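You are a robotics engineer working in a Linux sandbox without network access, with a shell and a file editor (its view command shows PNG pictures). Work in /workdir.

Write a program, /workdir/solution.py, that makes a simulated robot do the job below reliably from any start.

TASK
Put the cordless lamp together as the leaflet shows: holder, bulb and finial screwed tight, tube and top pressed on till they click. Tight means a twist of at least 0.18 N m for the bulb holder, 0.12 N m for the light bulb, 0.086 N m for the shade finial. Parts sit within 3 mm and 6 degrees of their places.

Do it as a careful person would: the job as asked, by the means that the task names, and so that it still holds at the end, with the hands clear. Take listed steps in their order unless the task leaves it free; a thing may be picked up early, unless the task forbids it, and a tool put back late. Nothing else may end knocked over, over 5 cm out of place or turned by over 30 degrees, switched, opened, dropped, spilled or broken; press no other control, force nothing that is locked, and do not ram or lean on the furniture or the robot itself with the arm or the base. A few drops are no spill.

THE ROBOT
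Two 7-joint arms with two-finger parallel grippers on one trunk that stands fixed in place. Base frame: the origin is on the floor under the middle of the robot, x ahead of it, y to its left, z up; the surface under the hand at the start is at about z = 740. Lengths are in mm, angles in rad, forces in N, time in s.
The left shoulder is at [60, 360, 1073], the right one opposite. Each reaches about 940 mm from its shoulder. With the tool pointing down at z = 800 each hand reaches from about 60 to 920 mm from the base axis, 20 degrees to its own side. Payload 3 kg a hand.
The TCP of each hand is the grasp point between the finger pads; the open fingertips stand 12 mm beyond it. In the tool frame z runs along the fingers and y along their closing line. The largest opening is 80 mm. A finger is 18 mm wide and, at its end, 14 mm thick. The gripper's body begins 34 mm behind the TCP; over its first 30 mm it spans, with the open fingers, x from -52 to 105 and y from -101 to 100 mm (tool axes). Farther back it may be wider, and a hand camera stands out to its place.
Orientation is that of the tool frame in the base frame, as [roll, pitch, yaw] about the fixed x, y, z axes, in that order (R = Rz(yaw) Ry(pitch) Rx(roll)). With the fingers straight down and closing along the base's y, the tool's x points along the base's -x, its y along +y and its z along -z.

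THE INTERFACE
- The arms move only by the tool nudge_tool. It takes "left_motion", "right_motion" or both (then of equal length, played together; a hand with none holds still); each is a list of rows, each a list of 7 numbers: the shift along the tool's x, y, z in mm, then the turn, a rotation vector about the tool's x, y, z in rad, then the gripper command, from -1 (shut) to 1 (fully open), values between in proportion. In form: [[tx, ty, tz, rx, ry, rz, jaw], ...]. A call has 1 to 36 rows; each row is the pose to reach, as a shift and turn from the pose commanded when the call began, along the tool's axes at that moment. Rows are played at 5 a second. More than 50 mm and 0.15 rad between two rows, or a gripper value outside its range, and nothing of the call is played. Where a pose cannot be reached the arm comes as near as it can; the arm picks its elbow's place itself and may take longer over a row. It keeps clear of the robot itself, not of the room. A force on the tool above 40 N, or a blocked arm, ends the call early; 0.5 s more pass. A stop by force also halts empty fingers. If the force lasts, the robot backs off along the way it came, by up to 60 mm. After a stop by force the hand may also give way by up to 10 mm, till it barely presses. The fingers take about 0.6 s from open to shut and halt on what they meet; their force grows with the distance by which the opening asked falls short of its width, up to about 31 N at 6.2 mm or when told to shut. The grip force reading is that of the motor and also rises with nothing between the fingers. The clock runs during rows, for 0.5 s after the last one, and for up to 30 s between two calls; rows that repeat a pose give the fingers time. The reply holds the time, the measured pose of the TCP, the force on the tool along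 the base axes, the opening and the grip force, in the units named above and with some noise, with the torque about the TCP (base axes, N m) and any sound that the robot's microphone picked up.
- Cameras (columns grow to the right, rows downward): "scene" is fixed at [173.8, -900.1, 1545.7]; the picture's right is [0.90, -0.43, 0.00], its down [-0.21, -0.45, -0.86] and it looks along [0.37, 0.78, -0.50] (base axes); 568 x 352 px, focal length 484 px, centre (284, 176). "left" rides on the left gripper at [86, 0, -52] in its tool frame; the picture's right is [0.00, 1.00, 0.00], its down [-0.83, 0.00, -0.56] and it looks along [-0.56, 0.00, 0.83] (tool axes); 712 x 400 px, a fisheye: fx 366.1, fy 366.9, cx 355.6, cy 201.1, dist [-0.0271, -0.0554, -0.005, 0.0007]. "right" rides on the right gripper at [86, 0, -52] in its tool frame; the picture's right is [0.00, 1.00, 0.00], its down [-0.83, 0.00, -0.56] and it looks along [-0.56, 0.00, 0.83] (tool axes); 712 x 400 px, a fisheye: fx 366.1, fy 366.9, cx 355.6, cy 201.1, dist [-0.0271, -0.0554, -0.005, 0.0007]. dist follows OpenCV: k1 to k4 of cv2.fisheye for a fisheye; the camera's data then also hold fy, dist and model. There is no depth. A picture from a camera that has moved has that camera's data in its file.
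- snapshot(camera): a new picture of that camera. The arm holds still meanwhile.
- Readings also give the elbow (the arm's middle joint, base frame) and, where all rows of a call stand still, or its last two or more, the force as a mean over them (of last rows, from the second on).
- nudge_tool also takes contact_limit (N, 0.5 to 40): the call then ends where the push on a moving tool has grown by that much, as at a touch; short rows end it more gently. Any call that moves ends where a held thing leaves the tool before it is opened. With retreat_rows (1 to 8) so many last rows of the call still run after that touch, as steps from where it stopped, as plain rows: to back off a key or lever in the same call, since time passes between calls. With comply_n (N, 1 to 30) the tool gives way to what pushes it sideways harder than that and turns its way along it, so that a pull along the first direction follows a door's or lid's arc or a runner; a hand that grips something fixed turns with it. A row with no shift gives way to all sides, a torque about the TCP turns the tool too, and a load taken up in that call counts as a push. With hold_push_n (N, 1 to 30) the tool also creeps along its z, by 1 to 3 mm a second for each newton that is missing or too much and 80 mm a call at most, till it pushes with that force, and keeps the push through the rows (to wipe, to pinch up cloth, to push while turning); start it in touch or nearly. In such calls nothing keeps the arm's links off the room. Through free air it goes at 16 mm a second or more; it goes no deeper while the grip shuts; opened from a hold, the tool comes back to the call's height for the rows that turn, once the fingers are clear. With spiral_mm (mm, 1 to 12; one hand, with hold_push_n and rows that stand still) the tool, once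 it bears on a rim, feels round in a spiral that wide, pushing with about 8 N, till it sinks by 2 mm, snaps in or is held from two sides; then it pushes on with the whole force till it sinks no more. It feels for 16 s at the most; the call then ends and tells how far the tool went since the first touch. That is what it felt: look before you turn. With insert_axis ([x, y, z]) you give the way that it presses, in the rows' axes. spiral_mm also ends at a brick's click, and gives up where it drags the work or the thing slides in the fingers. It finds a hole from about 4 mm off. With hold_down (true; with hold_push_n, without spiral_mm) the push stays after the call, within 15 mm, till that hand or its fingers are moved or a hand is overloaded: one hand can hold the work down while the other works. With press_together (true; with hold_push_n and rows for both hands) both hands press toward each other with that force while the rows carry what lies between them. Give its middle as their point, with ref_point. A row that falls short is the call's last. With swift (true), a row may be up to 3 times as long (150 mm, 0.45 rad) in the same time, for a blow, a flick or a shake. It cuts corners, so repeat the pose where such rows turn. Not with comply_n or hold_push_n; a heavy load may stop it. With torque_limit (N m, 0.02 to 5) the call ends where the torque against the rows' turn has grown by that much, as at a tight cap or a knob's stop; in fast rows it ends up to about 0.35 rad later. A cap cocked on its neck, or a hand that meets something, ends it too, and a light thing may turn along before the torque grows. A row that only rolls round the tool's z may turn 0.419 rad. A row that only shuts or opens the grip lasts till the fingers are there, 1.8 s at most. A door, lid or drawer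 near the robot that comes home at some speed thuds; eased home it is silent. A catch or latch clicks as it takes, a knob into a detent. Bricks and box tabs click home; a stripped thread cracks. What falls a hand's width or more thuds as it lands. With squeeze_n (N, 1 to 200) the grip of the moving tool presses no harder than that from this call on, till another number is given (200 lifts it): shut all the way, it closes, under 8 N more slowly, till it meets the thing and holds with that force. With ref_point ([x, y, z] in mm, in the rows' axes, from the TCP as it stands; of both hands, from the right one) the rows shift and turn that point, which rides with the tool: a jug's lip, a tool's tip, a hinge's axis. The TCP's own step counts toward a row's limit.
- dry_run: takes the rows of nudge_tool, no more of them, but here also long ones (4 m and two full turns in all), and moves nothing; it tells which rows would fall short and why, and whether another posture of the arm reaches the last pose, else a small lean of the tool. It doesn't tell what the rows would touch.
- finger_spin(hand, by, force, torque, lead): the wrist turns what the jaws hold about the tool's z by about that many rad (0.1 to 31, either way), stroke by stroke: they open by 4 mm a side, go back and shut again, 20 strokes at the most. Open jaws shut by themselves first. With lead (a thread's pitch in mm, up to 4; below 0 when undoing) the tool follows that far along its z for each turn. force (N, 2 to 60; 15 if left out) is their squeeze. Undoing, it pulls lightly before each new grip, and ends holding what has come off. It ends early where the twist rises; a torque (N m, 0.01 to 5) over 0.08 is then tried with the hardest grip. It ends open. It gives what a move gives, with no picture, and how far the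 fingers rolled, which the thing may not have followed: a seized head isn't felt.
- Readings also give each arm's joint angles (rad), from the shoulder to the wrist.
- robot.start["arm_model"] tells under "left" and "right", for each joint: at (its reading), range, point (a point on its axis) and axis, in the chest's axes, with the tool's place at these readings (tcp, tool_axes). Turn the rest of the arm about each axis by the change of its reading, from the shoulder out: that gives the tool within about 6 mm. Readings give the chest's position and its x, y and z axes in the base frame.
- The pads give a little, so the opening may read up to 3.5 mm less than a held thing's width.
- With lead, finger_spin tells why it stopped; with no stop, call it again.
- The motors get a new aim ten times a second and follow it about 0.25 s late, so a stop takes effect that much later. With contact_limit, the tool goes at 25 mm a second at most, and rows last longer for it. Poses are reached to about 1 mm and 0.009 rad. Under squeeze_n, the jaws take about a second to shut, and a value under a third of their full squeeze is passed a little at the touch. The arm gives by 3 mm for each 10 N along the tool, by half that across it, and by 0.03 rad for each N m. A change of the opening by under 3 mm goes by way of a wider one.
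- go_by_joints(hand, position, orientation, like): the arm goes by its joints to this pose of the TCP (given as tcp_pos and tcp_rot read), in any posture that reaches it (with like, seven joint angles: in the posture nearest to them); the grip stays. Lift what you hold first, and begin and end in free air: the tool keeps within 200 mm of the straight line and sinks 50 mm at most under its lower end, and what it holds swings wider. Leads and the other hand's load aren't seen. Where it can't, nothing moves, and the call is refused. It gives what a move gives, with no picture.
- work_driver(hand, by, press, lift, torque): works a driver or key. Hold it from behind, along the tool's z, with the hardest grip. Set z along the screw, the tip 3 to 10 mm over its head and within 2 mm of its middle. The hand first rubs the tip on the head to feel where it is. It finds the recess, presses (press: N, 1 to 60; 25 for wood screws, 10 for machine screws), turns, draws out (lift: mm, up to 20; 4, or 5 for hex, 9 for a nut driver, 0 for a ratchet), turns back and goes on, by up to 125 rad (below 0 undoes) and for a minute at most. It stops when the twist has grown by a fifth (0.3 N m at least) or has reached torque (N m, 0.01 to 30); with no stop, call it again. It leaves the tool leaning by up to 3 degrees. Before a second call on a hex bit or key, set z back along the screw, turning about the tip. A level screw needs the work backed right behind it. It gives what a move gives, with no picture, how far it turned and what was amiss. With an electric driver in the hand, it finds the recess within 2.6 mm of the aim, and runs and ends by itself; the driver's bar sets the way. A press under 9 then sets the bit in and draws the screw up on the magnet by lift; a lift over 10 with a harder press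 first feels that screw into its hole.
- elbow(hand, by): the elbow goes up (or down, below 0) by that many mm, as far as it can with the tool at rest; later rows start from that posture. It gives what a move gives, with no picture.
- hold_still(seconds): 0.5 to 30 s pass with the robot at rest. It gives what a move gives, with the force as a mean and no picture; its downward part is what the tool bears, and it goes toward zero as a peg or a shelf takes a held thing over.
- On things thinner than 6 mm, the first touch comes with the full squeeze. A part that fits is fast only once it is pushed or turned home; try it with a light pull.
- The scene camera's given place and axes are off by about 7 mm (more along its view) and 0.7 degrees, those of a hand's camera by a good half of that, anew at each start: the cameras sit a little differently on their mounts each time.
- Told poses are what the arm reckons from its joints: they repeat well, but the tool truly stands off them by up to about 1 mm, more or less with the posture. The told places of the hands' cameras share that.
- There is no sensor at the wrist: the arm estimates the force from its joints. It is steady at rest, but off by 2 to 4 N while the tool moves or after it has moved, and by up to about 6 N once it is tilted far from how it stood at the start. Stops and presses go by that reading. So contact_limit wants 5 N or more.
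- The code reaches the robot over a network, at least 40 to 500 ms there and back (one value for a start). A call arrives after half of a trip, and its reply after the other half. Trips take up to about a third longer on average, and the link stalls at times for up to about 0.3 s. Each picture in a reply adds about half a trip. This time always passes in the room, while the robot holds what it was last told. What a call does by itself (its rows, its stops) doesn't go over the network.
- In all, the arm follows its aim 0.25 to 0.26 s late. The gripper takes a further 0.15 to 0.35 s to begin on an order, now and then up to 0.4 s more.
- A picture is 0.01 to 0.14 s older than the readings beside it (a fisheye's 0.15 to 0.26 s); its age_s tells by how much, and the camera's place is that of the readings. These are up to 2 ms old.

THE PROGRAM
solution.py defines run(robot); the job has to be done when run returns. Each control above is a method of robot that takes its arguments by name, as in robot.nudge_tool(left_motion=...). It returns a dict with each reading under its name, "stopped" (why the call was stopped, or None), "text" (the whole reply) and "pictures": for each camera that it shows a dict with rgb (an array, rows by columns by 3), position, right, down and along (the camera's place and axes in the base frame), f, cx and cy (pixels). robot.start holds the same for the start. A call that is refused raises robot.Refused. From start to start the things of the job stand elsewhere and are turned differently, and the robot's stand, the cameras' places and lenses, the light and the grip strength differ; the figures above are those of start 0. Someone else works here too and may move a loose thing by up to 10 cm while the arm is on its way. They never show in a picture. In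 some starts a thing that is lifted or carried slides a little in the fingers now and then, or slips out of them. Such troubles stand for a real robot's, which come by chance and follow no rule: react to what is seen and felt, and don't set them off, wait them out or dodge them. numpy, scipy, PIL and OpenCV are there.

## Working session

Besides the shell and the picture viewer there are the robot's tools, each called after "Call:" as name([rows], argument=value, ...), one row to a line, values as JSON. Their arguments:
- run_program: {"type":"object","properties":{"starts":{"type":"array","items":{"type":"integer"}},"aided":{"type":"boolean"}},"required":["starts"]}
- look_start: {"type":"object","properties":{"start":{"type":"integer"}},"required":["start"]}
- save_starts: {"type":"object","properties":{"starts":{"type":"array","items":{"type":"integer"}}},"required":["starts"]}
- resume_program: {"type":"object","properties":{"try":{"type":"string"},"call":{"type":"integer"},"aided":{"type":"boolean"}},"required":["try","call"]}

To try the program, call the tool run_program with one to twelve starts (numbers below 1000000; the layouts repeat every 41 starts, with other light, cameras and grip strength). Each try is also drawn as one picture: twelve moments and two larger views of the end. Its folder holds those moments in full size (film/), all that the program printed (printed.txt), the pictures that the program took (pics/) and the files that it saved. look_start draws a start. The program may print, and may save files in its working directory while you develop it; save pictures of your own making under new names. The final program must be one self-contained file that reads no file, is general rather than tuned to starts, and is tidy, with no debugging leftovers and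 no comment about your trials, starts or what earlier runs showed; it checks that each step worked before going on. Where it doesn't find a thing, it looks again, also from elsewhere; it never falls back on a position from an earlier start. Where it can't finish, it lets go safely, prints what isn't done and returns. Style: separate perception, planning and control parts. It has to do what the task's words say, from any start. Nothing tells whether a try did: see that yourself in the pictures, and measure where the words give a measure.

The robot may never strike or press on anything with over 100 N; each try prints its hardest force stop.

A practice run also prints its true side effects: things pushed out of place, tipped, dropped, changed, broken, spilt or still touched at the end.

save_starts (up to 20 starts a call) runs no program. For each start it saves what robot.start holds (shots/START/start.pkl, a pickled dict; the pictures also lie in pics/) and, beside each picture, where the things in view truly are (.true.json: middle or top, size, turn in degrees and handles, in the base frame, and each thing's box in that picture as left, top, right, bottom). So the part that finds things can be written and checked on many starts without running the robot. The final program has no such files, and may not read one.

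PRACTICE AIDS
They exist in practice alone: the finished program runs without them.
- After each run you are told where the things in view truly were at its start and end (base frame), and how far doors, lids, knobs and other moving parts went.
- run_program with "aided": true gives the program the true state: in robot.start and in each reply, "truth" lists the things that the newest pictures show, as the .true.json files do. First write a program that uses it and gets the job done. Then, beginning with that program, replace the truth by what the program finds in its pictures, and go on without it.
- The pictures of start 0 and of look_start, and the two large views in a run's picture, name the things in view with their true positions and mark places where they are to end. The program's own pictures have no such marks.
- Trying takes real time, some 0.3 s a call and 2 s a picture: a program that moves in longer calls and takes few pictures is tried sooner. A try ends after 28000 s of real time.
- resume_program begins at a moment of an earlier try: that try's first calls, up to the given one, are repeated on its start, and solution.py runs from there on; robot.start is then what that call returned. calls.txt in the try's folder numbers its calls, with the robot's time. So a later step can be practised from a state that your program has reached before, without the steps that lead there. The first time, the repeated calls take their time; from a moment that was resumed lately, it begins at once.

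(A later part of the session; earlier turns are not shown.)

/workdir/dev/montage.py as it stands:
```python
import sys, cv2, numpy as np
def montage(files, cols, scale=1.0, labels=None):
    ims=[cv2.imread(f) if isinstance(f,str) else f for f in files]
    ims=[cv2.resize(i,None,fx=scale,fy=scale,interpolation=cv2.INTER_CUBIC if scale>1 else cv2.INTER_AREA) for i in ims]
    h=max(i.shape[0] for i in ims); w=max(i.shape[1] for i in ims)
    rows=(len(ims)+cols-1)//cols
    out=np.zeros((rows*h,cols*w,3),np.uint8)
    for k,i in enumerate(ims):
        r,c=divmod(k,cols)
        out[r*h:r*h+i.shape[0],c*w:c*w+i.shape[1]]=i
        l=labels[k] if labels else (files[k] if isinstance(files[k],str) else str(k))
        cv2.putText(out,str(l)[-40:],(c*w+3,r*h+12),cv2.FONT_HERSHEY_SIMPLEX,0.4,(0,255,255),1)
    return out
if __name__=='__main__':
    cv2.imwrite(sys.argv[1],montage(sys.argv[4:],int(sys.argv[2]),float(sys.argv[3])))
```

View /workdir/view/chk.png

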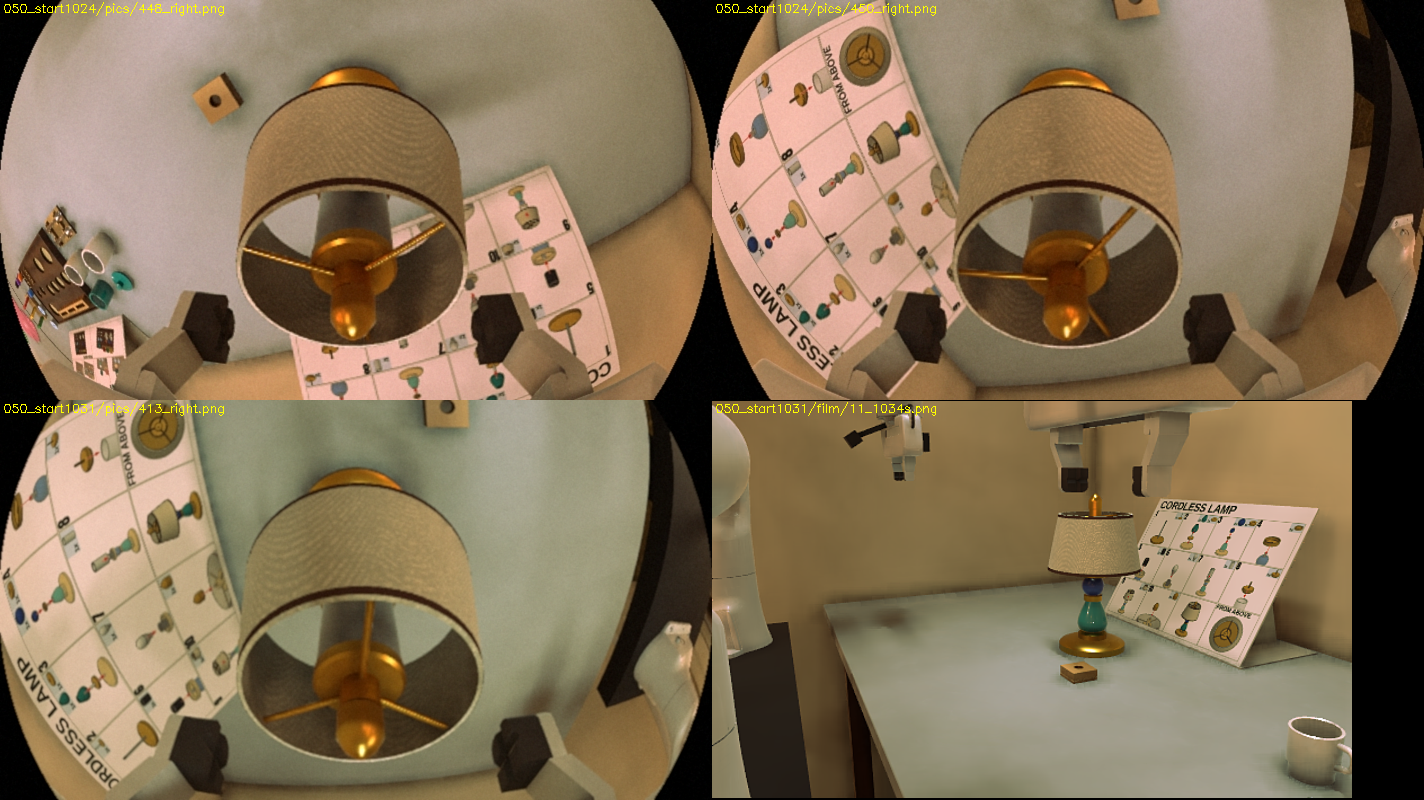

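View /workdir/runs/050_start1031/film.png

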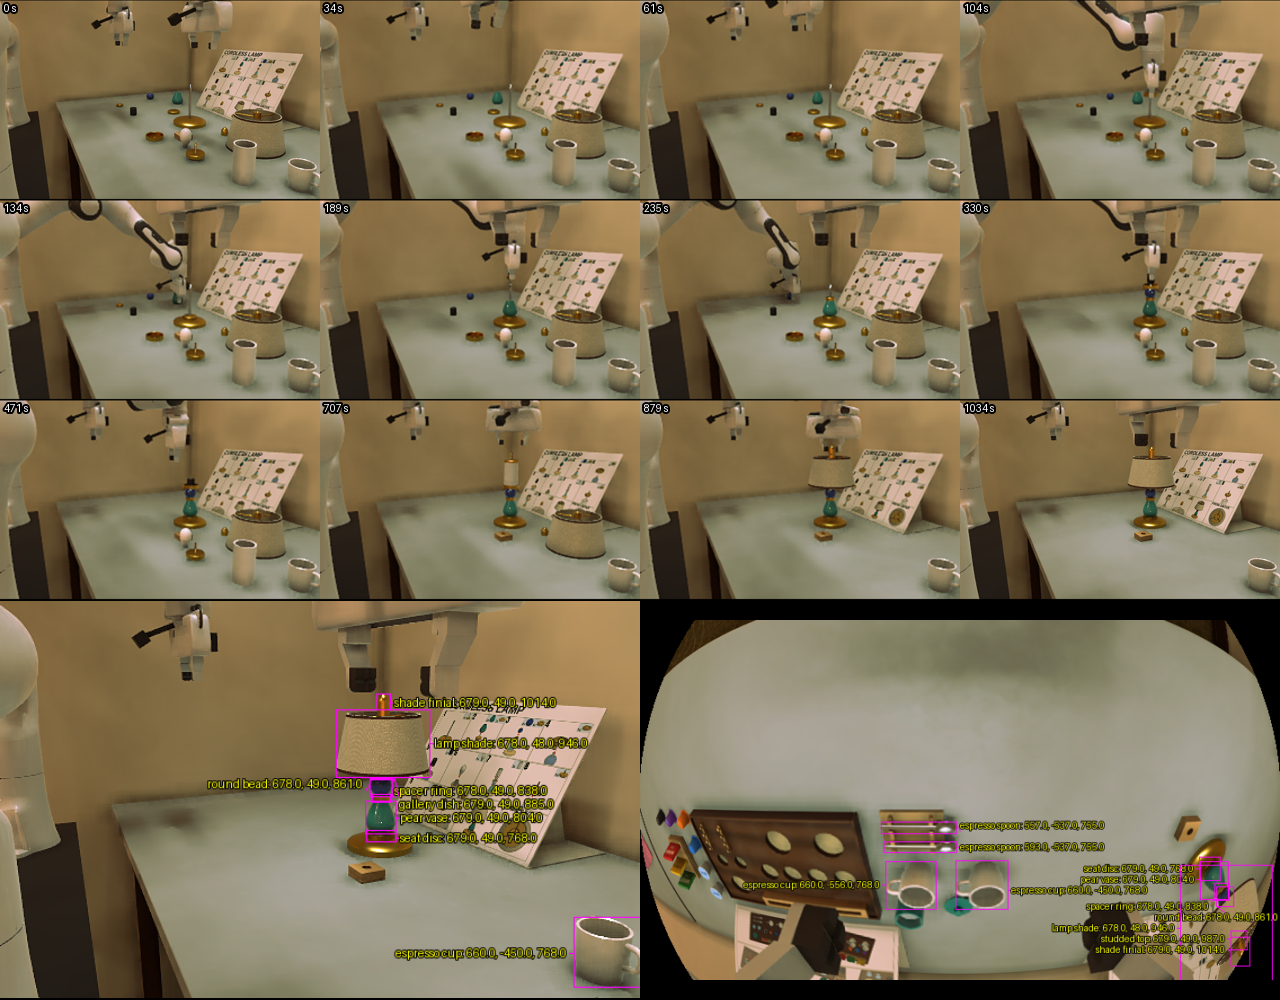

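View /workdir/runs/050_start1026/film.png

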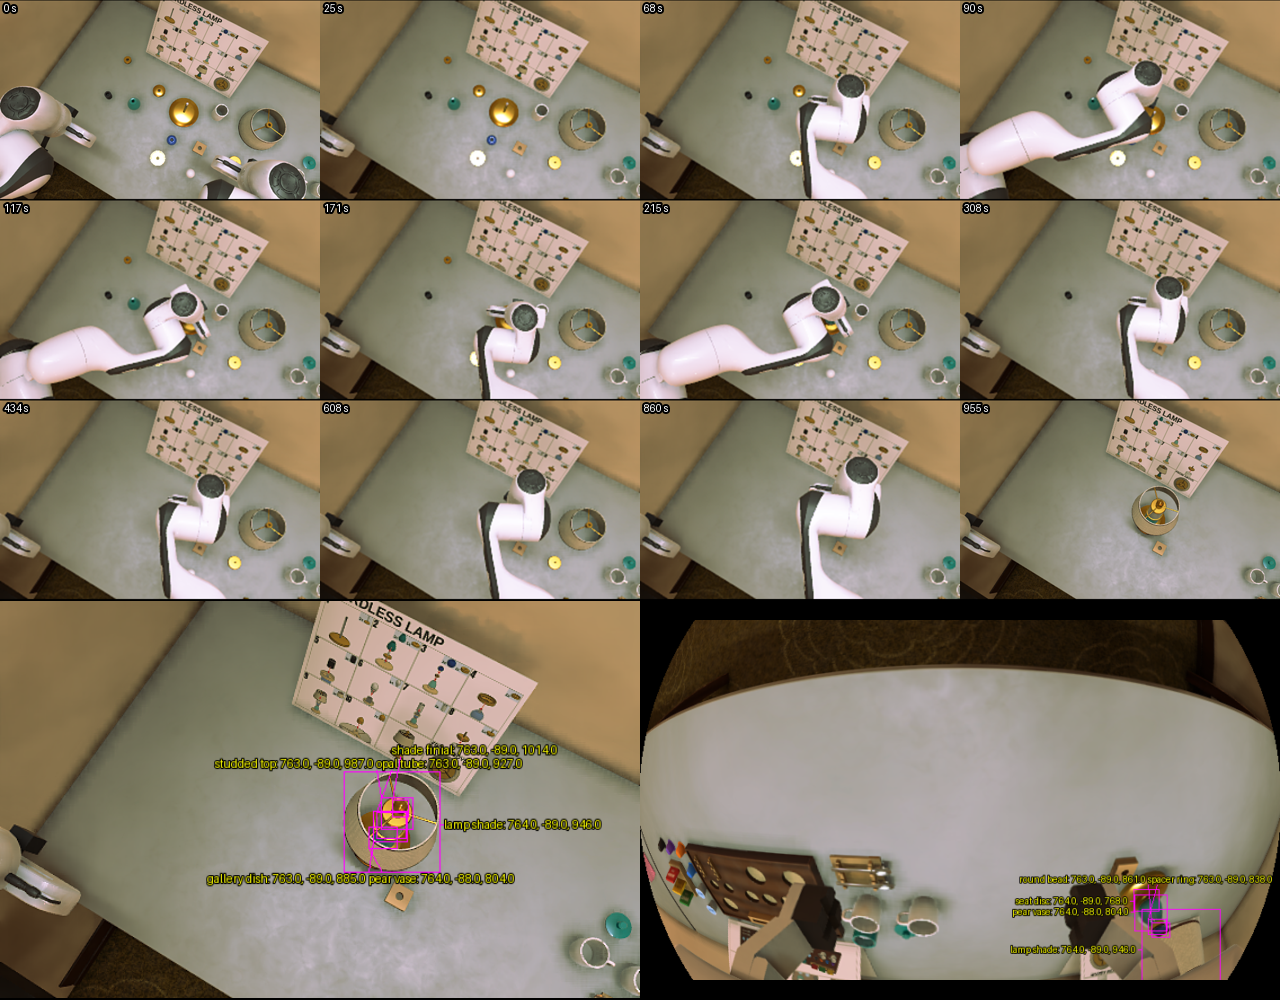

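View /workdir/runs/050_start1025/film.png

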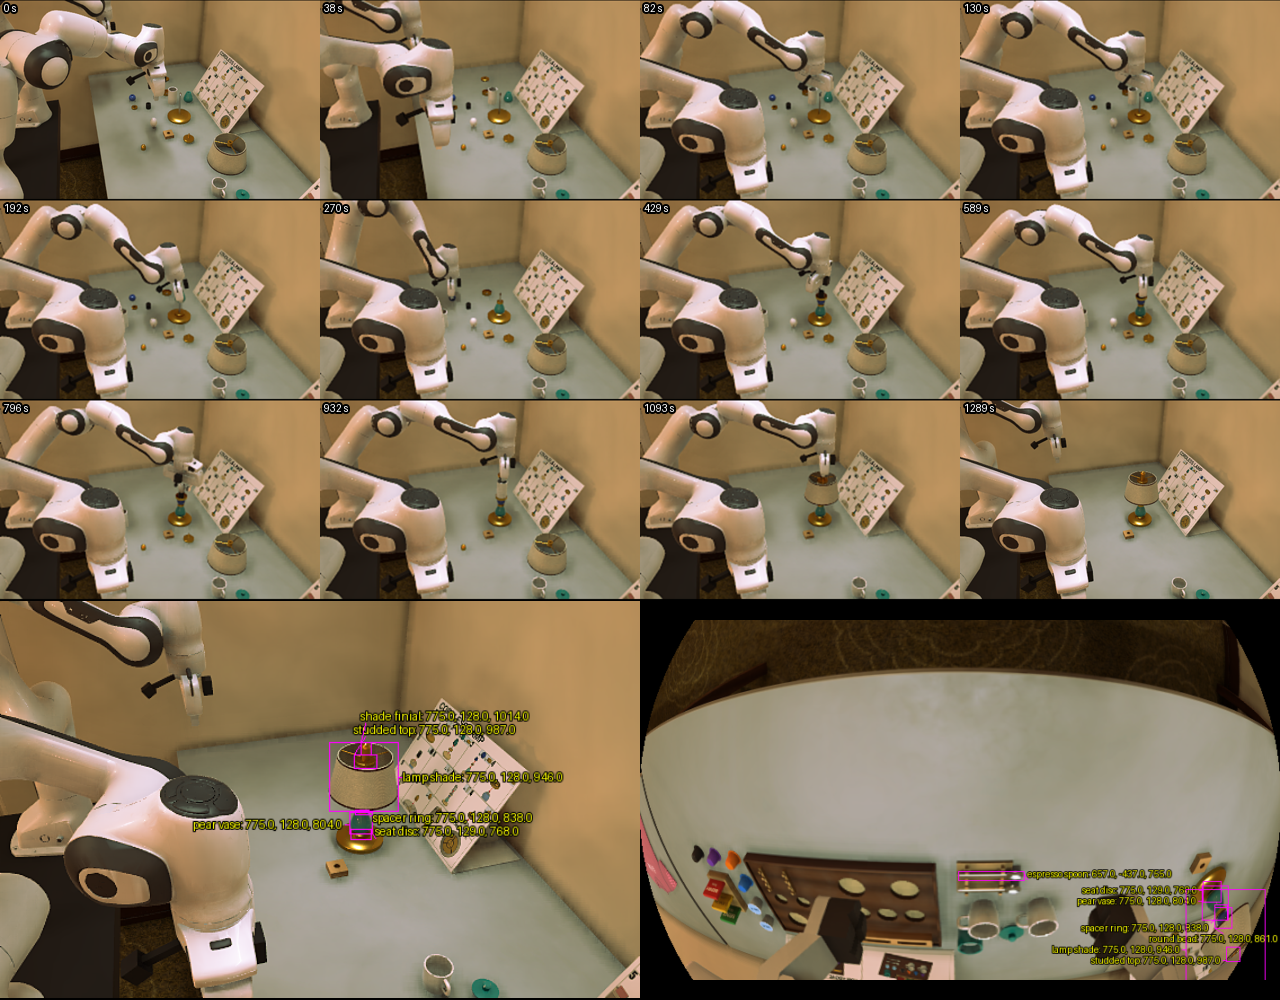

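```bash
cd /workdir/runs; ls 050_start1026/pics/*.png | head -24 | xargs -n1 basename | paste -sd' '; sed -n 1,60p 050_start1026/calls.txt | paste -sd'|'; python3 ../dev/montage.py /workdir/view/chk.png 4 0.55 $(ls 050_start1026/pics/*.png | head -20)
```

```text
000_left.png 000_right.png 000_scene.png 008_left.png 011_left.png 013_left.png 016_left.png 020_left.png 028_right.png 031_right.png 033_right.png 036_right.png 038_right.png 041_right.png 043_right.png 046_right.png 054_right.png 071_left.png 074_left.png 077_left.png 079_left.png 081_left.png 086_left.png 089_left.png
1 1.0 s nudge_tool|2 3.0 s go_by_joints|3 4.2 s nudge_tool|4 5.1 s nudge_tool|5 6.5 s go_by_joints|6 7.7 s nudge_tool|7 7.8 s snapshot|8 10.8 s nudge_tool|9 10.8 s snapshot|10 15.4 s nudge_tool|11 15.5 s snapshot|12 18.7 s nudge_tool|13 18.7 s snapshot|14 19.8 s nudge_tool|15 21.3 s go_by_joints|16 22.5 s nudge_tool|17 22.5 s snapshot|18 23.6 s nudge_tool|19 25.3 s go_by_joints|20 26.5 s nudge_tool|21 27.5 s nudge_tool|22 29.1 s go_by_joints|23 30.2 s nudge_tool|24 30.3 s snapshot|25 33.3 s nudge_tool|26 33.4 s snapshot|27 38.0 s nudge_tool|28 38.0 s snapshot|29 41.0 s nudge_tool|30 41.1 s snapshot|31 43.5 s nudge_tool|32 43.5 s snapshot|33 51.0 s nudge_tool|34 51.1 s snapshot|35 53.7 s nudge_tool|36 53.7 s snapshot|37 56.3 s nudge_tool|38 56.4 s snapshot|39 56.8 s dry_run|40 59.4 s nudge_tool|41 61.1 s nudge_tool|42 62.0 s nudge_tool|43 64.4 s nudge_tool|44 65.6 s nudge_tool|45 65.6 s snapshot|46 68.3 s nudge_tool|47 70.4 s nudge_tool|48 73.8 s nudge_tool|49 75.3 s nudge_tool|50 76.4 s nudge_tool|51 77.8 s nudge_tool|52 79.2 s nudge_tool|53 81.4 s nudge_tool|54 84.6 s go_by_joints|55 85.8 s nudge_tool|56 85.8 s dry_run|57 89.6 s nudge_tool|58 89.7 s snapshot|59 92.3 s nudge_tool|60 92.4 s snapshot
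```

View /workdir/view/chk.png

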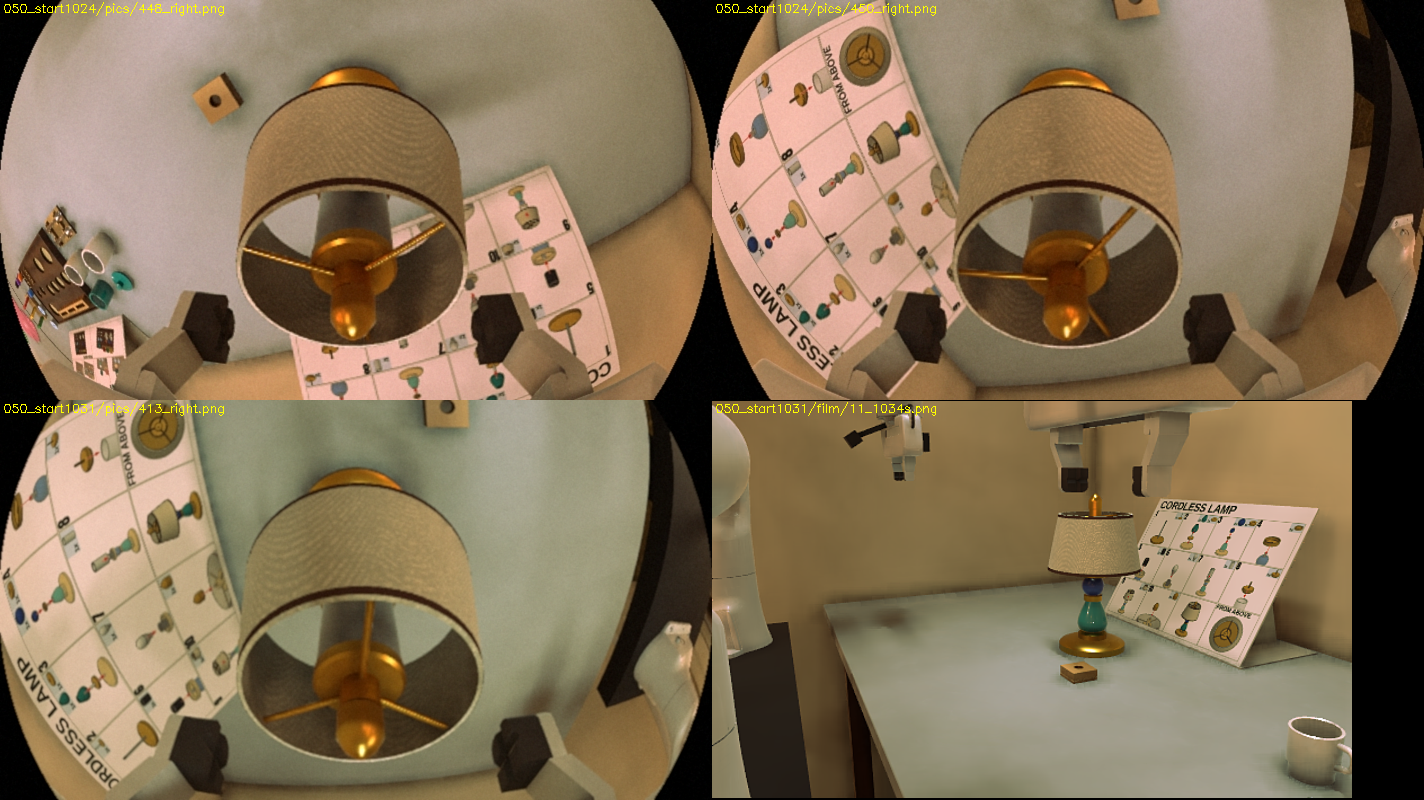

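```bash
cd /workdir; sed -n '/^class Job/,$p' solution.py
```

```text
class Job:
    """Puts the lamp together, part by part, and checks each."""

    def __init__(self, robot):
        self.arms = [Arm(robot, side) for side in SIDES]
        self.planner = Planner(self.arms)
        self.scene = Scene()
        self.lamp_views = {}        # for each arm, the number of parts on the lamp and its last pictures of it
        self.landmarks = {}         # for each thing that has not been touched since, its name in the calibration
        self.fast = set()           # the parts that were felt to be tight or heard to click
        self.done = []              # the parts that were also seen in their places
        self.reseated = []          # a part for each time that it was fastened anew

    def assemble(self):
        self.with_retries(self.take_stock)
        self.with_retries(self.bring_foot_in_reach)
        for part in ORDER:
            self.with_retries(self.install, part)
            self.done.append(part)

    def with_retries(self, step, *arguments):
        """Repeats a step until it tells that it is done."""
        trouble = None
        for _ in range(14):
            try:
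                if step(*arguments):
                    return
            except Setback as setback:
                trouble = setback
        raise Stuck(trouble or "no way to go on was found")

    # ---- moving about ----

    def make_way_for(self, arm):
        for other in self.arms:
            if other is not arm:
                self.park(other)

    def travel(self, arm, goal):
        self.make_way_for(arm)
        self.cross(arm, goal)

    def park(self, arm):
        if np.linalg.norm(arm.point - arm.home.point) > 10:
            self.cross(arm, arm.home)

    def cross(self, arm, goal):
        """Over everything to a stance, with the elbow kept from wandering sideways."""
        up, over, goal = self.planner.way(self.scene, arm, arm.stance, goal, arm.hold)
        far = np.linalg.norm(over.point - up.point) > 120
        if (far and arm.folded(over)) or abs(arm.joints[2]) > 0.3:
            up, over = (arm.drawn_in(stance.raised(30)) for stance in (up, over))
            arm.go(up)
            arm.swing_to(over if arm.folded(over) else up)
            arm.go(over, goal)
        else:
            arm.go(up, over, goal)

    def withdraw(self, arm):
        """Straight up, clear of everything, with the fingers wide open."""
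        here = arm.stance
        arm.go(here.raised(15), self.planner.way(self.scene, arm, here, here.raised(15))[1], stride=25.0)
        arm.fingers(80)

    # ---- looking ----

    def survey(self, stations):
        pictures = []
        for arm in self.arms:
            for x, y, yaw, tilt in stations[arm.side]:
                self.travel(arm, Stance(np.array([x, y, arm.home.point[2]]), *np.radians([yaw, tilt])))
                pictures.append(arm.look())
        return pictures

    def look_round(self, arm, xy, count):
        pictures = []
        for stance in self.planner.views_round(self.scene, arm, xy, count):
            self.travel(arm, stance)
            pictures.append(arm.look())
        return pictures

    def learn_from(self, part, pose, pictures):
        """Keeps the bearings of a part, which is one landmark for as long as it is not touched."""
        note_sightings(part, pose, pictures, self.landmarks.setdefault(part, object()), 6)

    def recalibrate(self):
        calibrate([arm.lens for arm in self.arms])

    def take_stock(self):
        """Finds the foot, the parts and the clutter, and calibrates the cameras on them."""
        pictures, found = [], {}
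        for stations in SURVEYS:
            pictures += self.survey(stations)
            calibrate_on_table(pictures, [arm.lens for arm in self.arms])
            found = {find.part: find.pose for find in find_standing((FOOT, *ORDER), pictures)}
            if len(found) > len(ORDER):
                break
        if FOOT not in found:
            raise Stuck("the lamp foot was not found")
        for part, pose in found.items():
            self.learn_from(part, pose, pictures)
        self.recalibrate()
        self.scene.clutter = clutter_posts(pictures, found.items())
        self.scene.lamp, self.scene.loose = found.pop(FOOT).base[:2], found
        self.scene.unseen = set(ORDER) - set(found)
        return True

    def nearest_arm(self, xy):
        return min(self.arms, key=lambda arm: np.linalg.norm(arm.shoulder[:2] - xy))

    def chance(self, part, xy):
        return self.scene.chance(part, xy) if self.nearest_arm(xy).reaches(xy) else 0.0

    def find_round(self, part, place):
        """Looks closely at a place from three sides; gives the part if it stands or lies near it."""
        return find_anyhow(part, self.look_round(self.nearest_arm(place), place, 3),
                           lambda xy: self.chance(part, xy) if np.linalg.norm(xy - place) < 190 else 0.0)

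    def places_to_search(self, part):
        """One place after the other at which a survey shows something like the part."""
        tried = []

        def chance(xy):
            return 0.0 if any(np.linalg.norm(xy - place) < 60 for place in tried) else self.chance(part, xy)

        for stations in SURVEYS:
            pictures = self.survey(stations)
            for _ in range(3):
                guess = find_anyhow(part, pictures, chance)
                if not guess:
                    break
                tried.append(guess.xy)
                yield guess.xy

    def search(self, part, *near):
        """Looks for a part that is not where it was: round the given places first, then everywhere."""
        self.scene.loose.pop(part, None)
        self.landmarks.pop(part, None)
        for place in itertools.chain(near, self.places_to_search(part)):
            find = self.find_round(part, place)
            if find and (find.pose.lean > 0 or find.score < SURE) and np.linalg.norm(find.xy - place) > 50:
                find = self.find_round(part, find.xy)
            if find and find.score > SURE:
                self.scene.place(part, find.pose)
                if part is TUBE and find.pose.lies:
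                    self.tell_ends_apart(part)
                return

    def tell_ends_apart(self, part):
        """The tube's underside is its bevelled end; looks from one side after the other until that is clear."""
        evidence = 0.0
        for arm, stances in self.planner.views_of_ends(self.scene, part)[:4]:
            for stance, end, sign in zip(stances, (0.0, part.height), (1, -1)):
                self.travel(arm, stance)
                evidence += sign * bevel(arm.look(), part, self.scene.loose[part], end)
            if abs(evidence) > 0.3:
                break
        if evidence < 0:
            self.scene.swap_ends(part)

    def inspect_lamp(self, arm):
        """Looks at the lamp from several sides and measures its place; gives the pictures."""
        scene = self.scene
        for attempt in range(4):
            pictures = self.look_round(arm, scene.lamp, 2 if arm in self.lamp_views else 3)
            place = find_lamp(scene.count, pictures, scene.lamp)
            if place is not None:
                break
            self.forget_lamp()
            place = find_lamp(scene.count, self.survey(SURVEYS[attempt % 2]) if attempt else pictures)
            scene.lamp = scene.lamp if place is None else place
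        else:
            raise Stuck("the lamp is not seen")
        if np.linalg.norm(place - scene.lamp) > 2.5:
            self.forget_lamp()
        if scene.count == 0:
            self.learn_from(FOOT, standing(place), pictures)
            self.recalibrate()
        scene.lamp, self.lamp_views[arm] = place, (scene.count, pictures)
        return pictures

    def forget_lamp(self):
        self.landmarks.pop(FOOT, None)
        self.lamp_views.clear()

    def lamp_for(self, arm):
        """The lamp's place by this arm's pictures, with all that has been learnt of its camera since."""
        place = find_lamp(*self.lamp_views[arm], self.scene.lamp)
        return self.scene.lamp if place is None else place

    # ---- taking a part and setting it down ----

    def feasible(self, plans):
        """The first of the plans that its arm can follow."""
        for plan in plans[:30]:
            arm, hold = plan.limb, plan.hold
            if plan.spot is None:
                goal = hold.stance(self.scene.lamp, hold.part.lands, plan.yaw)
            else:
                goal = hold.on_table(plan.spot, plan.yaw, plan.tilt)
            self.make_way_for(arm)
            if arm.can_follow(self.planner.way(self.scene, arm, arm.stance, plan.grasp)
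                              + self.planner.way(self.scene, arm, plan.grasp, goal, hold)):
                return plan
        return None

    def sighted(self, arm, part, pose, span):
        """The pose of a part in a new picture; searches for the part if it is no longer there."""
        picture = arm.look()
        find = fitted([picture], part, shifted(pose), [span, span], Trace.support)
        if find.score < 0.23:
            self.withdraw(arm)
            self.search(part, pose.at(part.middle)[:2])
            raise Setback(f"the {part.name} was not where it had been")
        if pose.lean == 0:
            self.learn_from(part, find.pose, [picture])
            self.recalibrate()
            find = fitted([picture], part, shifted(find.pose), [3, 3])
        return find.pose

    def take(self, plan):
        """Grips a part; gives the depth in the hand at which it is then seen."""
        arm, part, scene = plan.limb, plan.hold.part, self.scene
        pose = scene.pose_of(part)
        hover = pose.at(part.middle)[2] + part.extent(part.middle, pose.lean) + 30
        in_frame = 70 * ramp(plan.grasp.tilt, -0.6, -0.2)       # a hand that leans back sees less of what is under it
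        self.travel(arm, arm.drawn_in(plan.grasp.at_height(hover + in_frame)))
        if part is not FOOT:
            pose = self.sighted(arm, part, pose, 12)
            arm.go(arm.drawn_in(grasp_of(part, pose, plan.grasp.yaw, plan.grasp.tilt)[0].at_height(hover)))
            pose = scene.loose[part] = self.sighted(arm, part, pose, 5)
        stance, hold = grasp_of(part, pose, plan.grasp.yaw, plan.grasp.tilt, plan.hold.short)
        self.landmarks.pop(part, None)
        arm.jaw = hold.opening / 40 - 1.0
        arm.settle(stance.at_height(hover - 10))
        if arm.feel_to(stance, 6.0, limit=8.0):
            arm.fingers(0)
            if -5 < arm.width - part.width < (hold.opening - part.width - 3 if pose.lies else 5):
                hold.base = (pose.base - arm.point) @ arm.axes * [1, 0, 1]
                arm.hold = hold
                depth = depth_in_hand(arm.look(), part, hold.base, hold.axis)
                self.recalibrate()
                return depth
            arm.fingers(hold.opening)
        self.withdraw(arm)
        if part is not FOOT:
            self.search(part, pose.at(part.middle)[:2])
        raise Setback(f"the {part.name} could not be gripped")

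    def set_down(self, arm, spot, yaw, tilt):
        """Lowers the held part onto the table and lets go."""
        hold, down = arm.hold, arm.hold.on_table(spot, yaw, tilt)
        self.travel(arm, down.raised(20 + SLIDE))
        if arm.feel_to(down.raised(10), 5.0, limit=8.0):
            arm.feel_to(down.raised(-2.5), 1.0, limit=5.0)
        if arm.point[2] > down.point[2] + SLIDE:
            raise Setback(f"the {hold.part.name} did not get down to the table")
        arm.fingers(hold.opening)
        if hold.part is FOOT:
            self.scene.lamp = spot
            self.forget_lamp()
        else:
            self.scene.place(hold.part, standing(spot))
        self.withdraw(arm)
        if abs(tilt - hold.slant) > 0.1 or abs(tilt) > 0.8:
            self.search(hold.part, spot)
            self.scene.note_which_end(hold.part, down.axes @ hold.axis)

    def put_aside(self, arm):
        """Sets the held part down again, to take it anew."""
        hold, tried = arm.hold, []
        for _ in range(4):
            spot = self.planner.free_spot(self.scene, hold.part, arm, tried)
            tried.append(spot)
            for _, yaw, tilt in self.planner.setting_down(self.scene, arm, hold, spot)[:4]:
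                if arm.can_follow(self.planner.way(self.scene, arm, arm.stance, hold.on_table(spot, yaw, tilt), hold)):
                    try:
                        return self.set_down(arm, spot, yaw, tilt)
                    except Setback:
                        if not arm.hold:
                            raise
                        break
        raise Stuck(f"the {hold.part.name} cannot be set down")

    def carry_out(self, plan):
        """Takes a part, and sets it down or mounts it."""
        arm, part = plan.limb, plan.hold.part
        if plan.spot is None and self.lamp_views.get(arm, [None])[0] != self.scene.count:
            self.inspect_lamp(arm)
        self.scene.misses.append(plan.grasp)
        depth = self.take(plan)
        self.scene.misses.pop()
        with self.following_if_it_falls(arm, part):
            try:
                if plan.spot is None:
                    self.mount(arm, plan.yaw, depth)
                else:
                    self.set_down(arm, plan.spot, plan.yaw, plan.tilt)
            except Setback:
                if arm.hold:
                    self.put_aside(arm)
                raise

    @contextlib.contextmanager
    def following_if_it_falls(self, arm, part):
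        """Searches for the part if it slips out meanwhile."""
        try:
            yield
        except Slipped:
            place, scene = arm.point[:2], self.scene
            self.withdraw(arm)
            over_lamp = part is ORDER[scene.count] and np.linalg.norm(place - scene.lamp) < 120
            if over_lamp and self.height_of(arm, part) is not None:
                del scene.loose[part]
            elif part is not FOOT:
                self.search(part, place)
            raise

    def bring_foot_in_reach(self):
        """Shifts the foot a little if no arm could reach the top of the lamp; tells whether that is settled."""
        place = self.planner.foot_place(self.scene)
        if place is None:
            return True
        blocking = [part for part, pose in self.scene.loose.items()
                    if np.linalg.norm(pose.base[:2] - place) < FOOT.radius + part.radius + 12]
        if blocking:
            plan = self.feasible(self.planner.shifting_plans(self.scene, blocking[0]))
        else:
            self.inspect_lamp(self.nearest_arm(self.scene.lamp))
            plan = self.feasible(self.planner.shifting_plans(self.scene, FOOT, place))
        if plan:
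            self.carry_out(plan)
        return not (plan and blocking)

    # ---- mounting ----

    def install(self, part):
        """One step toward having a part on the lamp; tells whether it sits there and is fast."""
        scene = self.scene
        if part in scene.loose:
            other = self.planner.in_the_way(scene, part)
            plan = other and self.feasible(self.planner.shifting_plans(scene, other))
            plan = plan or self.feasible(self.planner.plans(scene, part))
            if not plan:
                self.search(part, scene.loose[part].at(part.middle)[:2])
                raise Setback(f"no arm can take the {part.name}")
            self.carry_out(plan)
            if plan.spot is not None:
                return False
            arm = plan.limb
        else:
            arm = min(self.arms, key=lambda arm: self.planner.mounting(scene, arm, upright_hold(part))[0])
        height = self.height_of(arm, part)
        if height is None:
            self.search(part)
            if part not in scene.loose:
                raise Stuck(f"the {part.name} is nowhere to be seen")
            return False
        if height < part.seat + 3 and (part in self.fast or part.fixing == "loose"):
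            return True
        if self.reseated.count(part) == 3:
            raise Stuck(f"the {part.name} does not sit fast in its place")
        self.reseated.append(part)
        self.seat_again(arm, part, height)
        return False

    def height_of(self, arm, part):
        """Looks at the lamp; gives the height of a part on it, or None if it is not there."""
        self.scene.count = ORDER.index(part) + 1
        pictures = self.inspect_lamp(arm)
        height = height_on_lamp(part, self.scene.lamp, pictures)
        if height is None:
            self.scene.count -= 1
            self.fast.discard(part)
        return height

    def mount(self, arm, yaw, depth):
        """Brings the held part over the lamp and puts it on."""
        hold, part, xy = arm.hold, arm.hold.part, self.lamp_for(arm)
        self.travel(arm, arm.drawn_in(hold.stance(xy, lamp_with(self.scene.count).height + SLIDE, yaw)))
        picture = arm.look()
        if part.radius < FOOT.radius and not lamp_is_at(self.scene.count, picture, xy):
            self.forget_lamp()
            raise Setback("the lamp is not where it was")
        if part.fixing != "loose":
            slid = max(0.0, depth_in_hand(picture, part, hold.base, hold.axis) - depth)
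            hold.base[2] += slid
            if slid > 2:
                raise Setback(f"the {part.name} has slid in the fingers")
        arm.clicks = 0
        self.insert(arm, xy, yaw)
        del self.scene.loose[part]
        self.scene.count += 1
        self.fasten(arm, part)

    def insert(self, arm, xy, yaw):
        """Lowers the held part until it is in its hole or over its pin."""
        hold, part = arm.hold, arm.hold.part
        entered = part.brink - min(8.0, 0.6 * (part.brink - part.lands))
        home = hold.stance(xy, part.lands - (0 if part.lands > part.seat and part.fixing == "loose" else 3), yaw)
        poised = hold.stance(xy, part.brink + 7, yaw)
        if arm.feel_to(poised, 5.0, limit=8.0):
            arm.settle(poised)
            arm.feel_to(home, 1.5)
        if entered < arm.underside < part.brink + 10:
            arm.feel_for_hole()
            if part.lands + 3 < arm.underside < entered:
                arm.feel_to(replace(home, point=np.r_[arm.point[:2], home.point[2]]), 1.5)
        if arm.underside > entered and (part.fixing == "loose" or not arm.is_caught()):
            self.forget_lamp()
            raise Setback(f"the {part.name} did not go on")

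    def fasten(self, arm, part):
        """Screws or presses home the part between the fingers, and lets go."""
        arm.hold = None
        if (part.fixing == "screw" and self.screw(arm, part)) or (part.fixing == "click" and self.press(arm)):
            self.fast.add(part)
        arm.fingers(min(80.0, part.width + 24))
        self.withdraw(arm)

    def screw(self, arm, part):
        """Turns a part until it is tight; tells whether it became so."""
        left = 2 * np.pi * ((part.lands - part.seat) / part.pitch + 3)
        while left > 1:
            rolled, tight = arm.spin(min(left, 4 * np.pi), 1.25 * part.tight, part.pitch)
            if tight:
                arm.spin(1.0, 1.6 * part.tight, part.pitch)
                return True
            left -= max(rolled, 2.0)
        return False

    def press(self, arm):
        """Presses harder and harder until a click is heard; tells whether the part is fast."""
        for newtons in (14, 22, 30):
            if not arm.clicks:
                arm.push(newtons)
        return arm.clicks > 0 or arm.is_caught()

    def seat_again(self, arm, part, height):
        """Grips a part that is on the lamp but not home, and fastens it anew."""
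        hold = upright_hold(part)
        stance = hold.stance(self.scene.lamp, max(height, part.lands if part.fixing == "loose" else 0.0),
                             self.planner.mounting(self.scene, arm, hold)[1])
        above = arm.drawn_in(stance.at_height(self.scene.skyline() + 20))
        self.travel(arm, above)
        arm.jaw, arm.clicks = hold.opening / 40 - 1.0, 0
        arm.settle(above)
        if not arm.feel_to(stance, 4.0):
            return self.withdraw(arm)
        arm.fingers(0)
        if part in self.fast and part.fixing == "screw":
            arm.spin(-2 * np.pi, 2 * part.tight, -part.pitch)
        elif part.fixing == "loose":
            arm.feel_to(stance.raised(part.lands - max(height, part.lands)), 1.5)
        self.fast.discard(part)
        return self.fasten(arm, part)

    def let_go(self):
        """Sets down whatever is still held, and takes both hands away."""
        for arm in self.arms:
            with contextlib.suppress(Setback, Stuck):
                if arm.hold:
                    self.put_aside(arm)
                arm.fingers(80)
                self.park(arm)


def run(robot):
    job = Job(robot)
    try:
        job.assemble()
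        print("The lamp is together.")
    except (Stuck, robot.Refused) as trouble:
        print(f"Not done: {', '.join(part.name for part in ORDER if part not in job.done)} ({trouble}).")
    finally:
        job.let_go()
```

```bash
cd /workdir/runs; for r in 050_start10*; do echo $r $(awk '{print $4}' $r/calls.txt | sort | uniq -c | awk '{printf "%s:%s ",$2,$1}') "| extra:" $(awk 'NF>4' $r/calls.txt | head -5 | cut -c1-120 | paste -sd'|'); done
python3 ../dev/montage.py /workdir/view/a1025.png 10 0.28 $(ls 050_start1025/pics/*.png | tail -n +10)
python3 ../dev/montage.py /workdir/view/a1032.png 10 0.28 $(ls 050_start1032/pics/*.png | tail -n +12)
```

```text
050_start1024 dry_run:14 finger_spin:11 go_by_joints:13 nudge_tool:259 snapshot:106 | extra:
050_start1025 dry_run:14 finger_spin:29 go_by_joints:29 nudge_tool:314 snapshot:106 | extra:
050_start1026 dry_run:13 finger_spin:11 go_by_joints:15 nudge_tool:262 snapshot:93 | extra:
050_start1027 dry_run:14 finger_spin:11 go_by_joints:16 nudge_tool:266 snapshot:93 | extra:
050_start1028 dry_run:12 finger_spin:11 go_by_joints:21 nudge_tool:240 snapshot:91 | extra:
050_start1029 dry_run:16 finger_spin:11 go_by_joints:21 nudge_tool:280 snapshot:97 | extra:
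050_start1030 dry_run:14 finger_spin:11 go_by_joints:16 nudge_tool:256 snapshot:95 | extra:
050_start1031 dry_run:12 finger_spin:11 go_by_joints:15 nudge_tool:244 snapshot:85 | extra:
050_start1032 dry_run:15 finger_spin:11 go_by_joints:29 nudge_tool:299 snapshot:108 | extra:
050_start1033 dry_run:11 finger_spin:11 go_by_joints:17 nudge_tool:216 snapshot:84 | extra:
050_start1034 dry_run:13 finger_spin:11 go_by_joints:18 nudge_tool:251 snapshot:98 | extra:
050_start1035 dry_run:12 finger_spin:11 go_by_joints:23 nudge_tool:258 snapshot:91 | extra:
```

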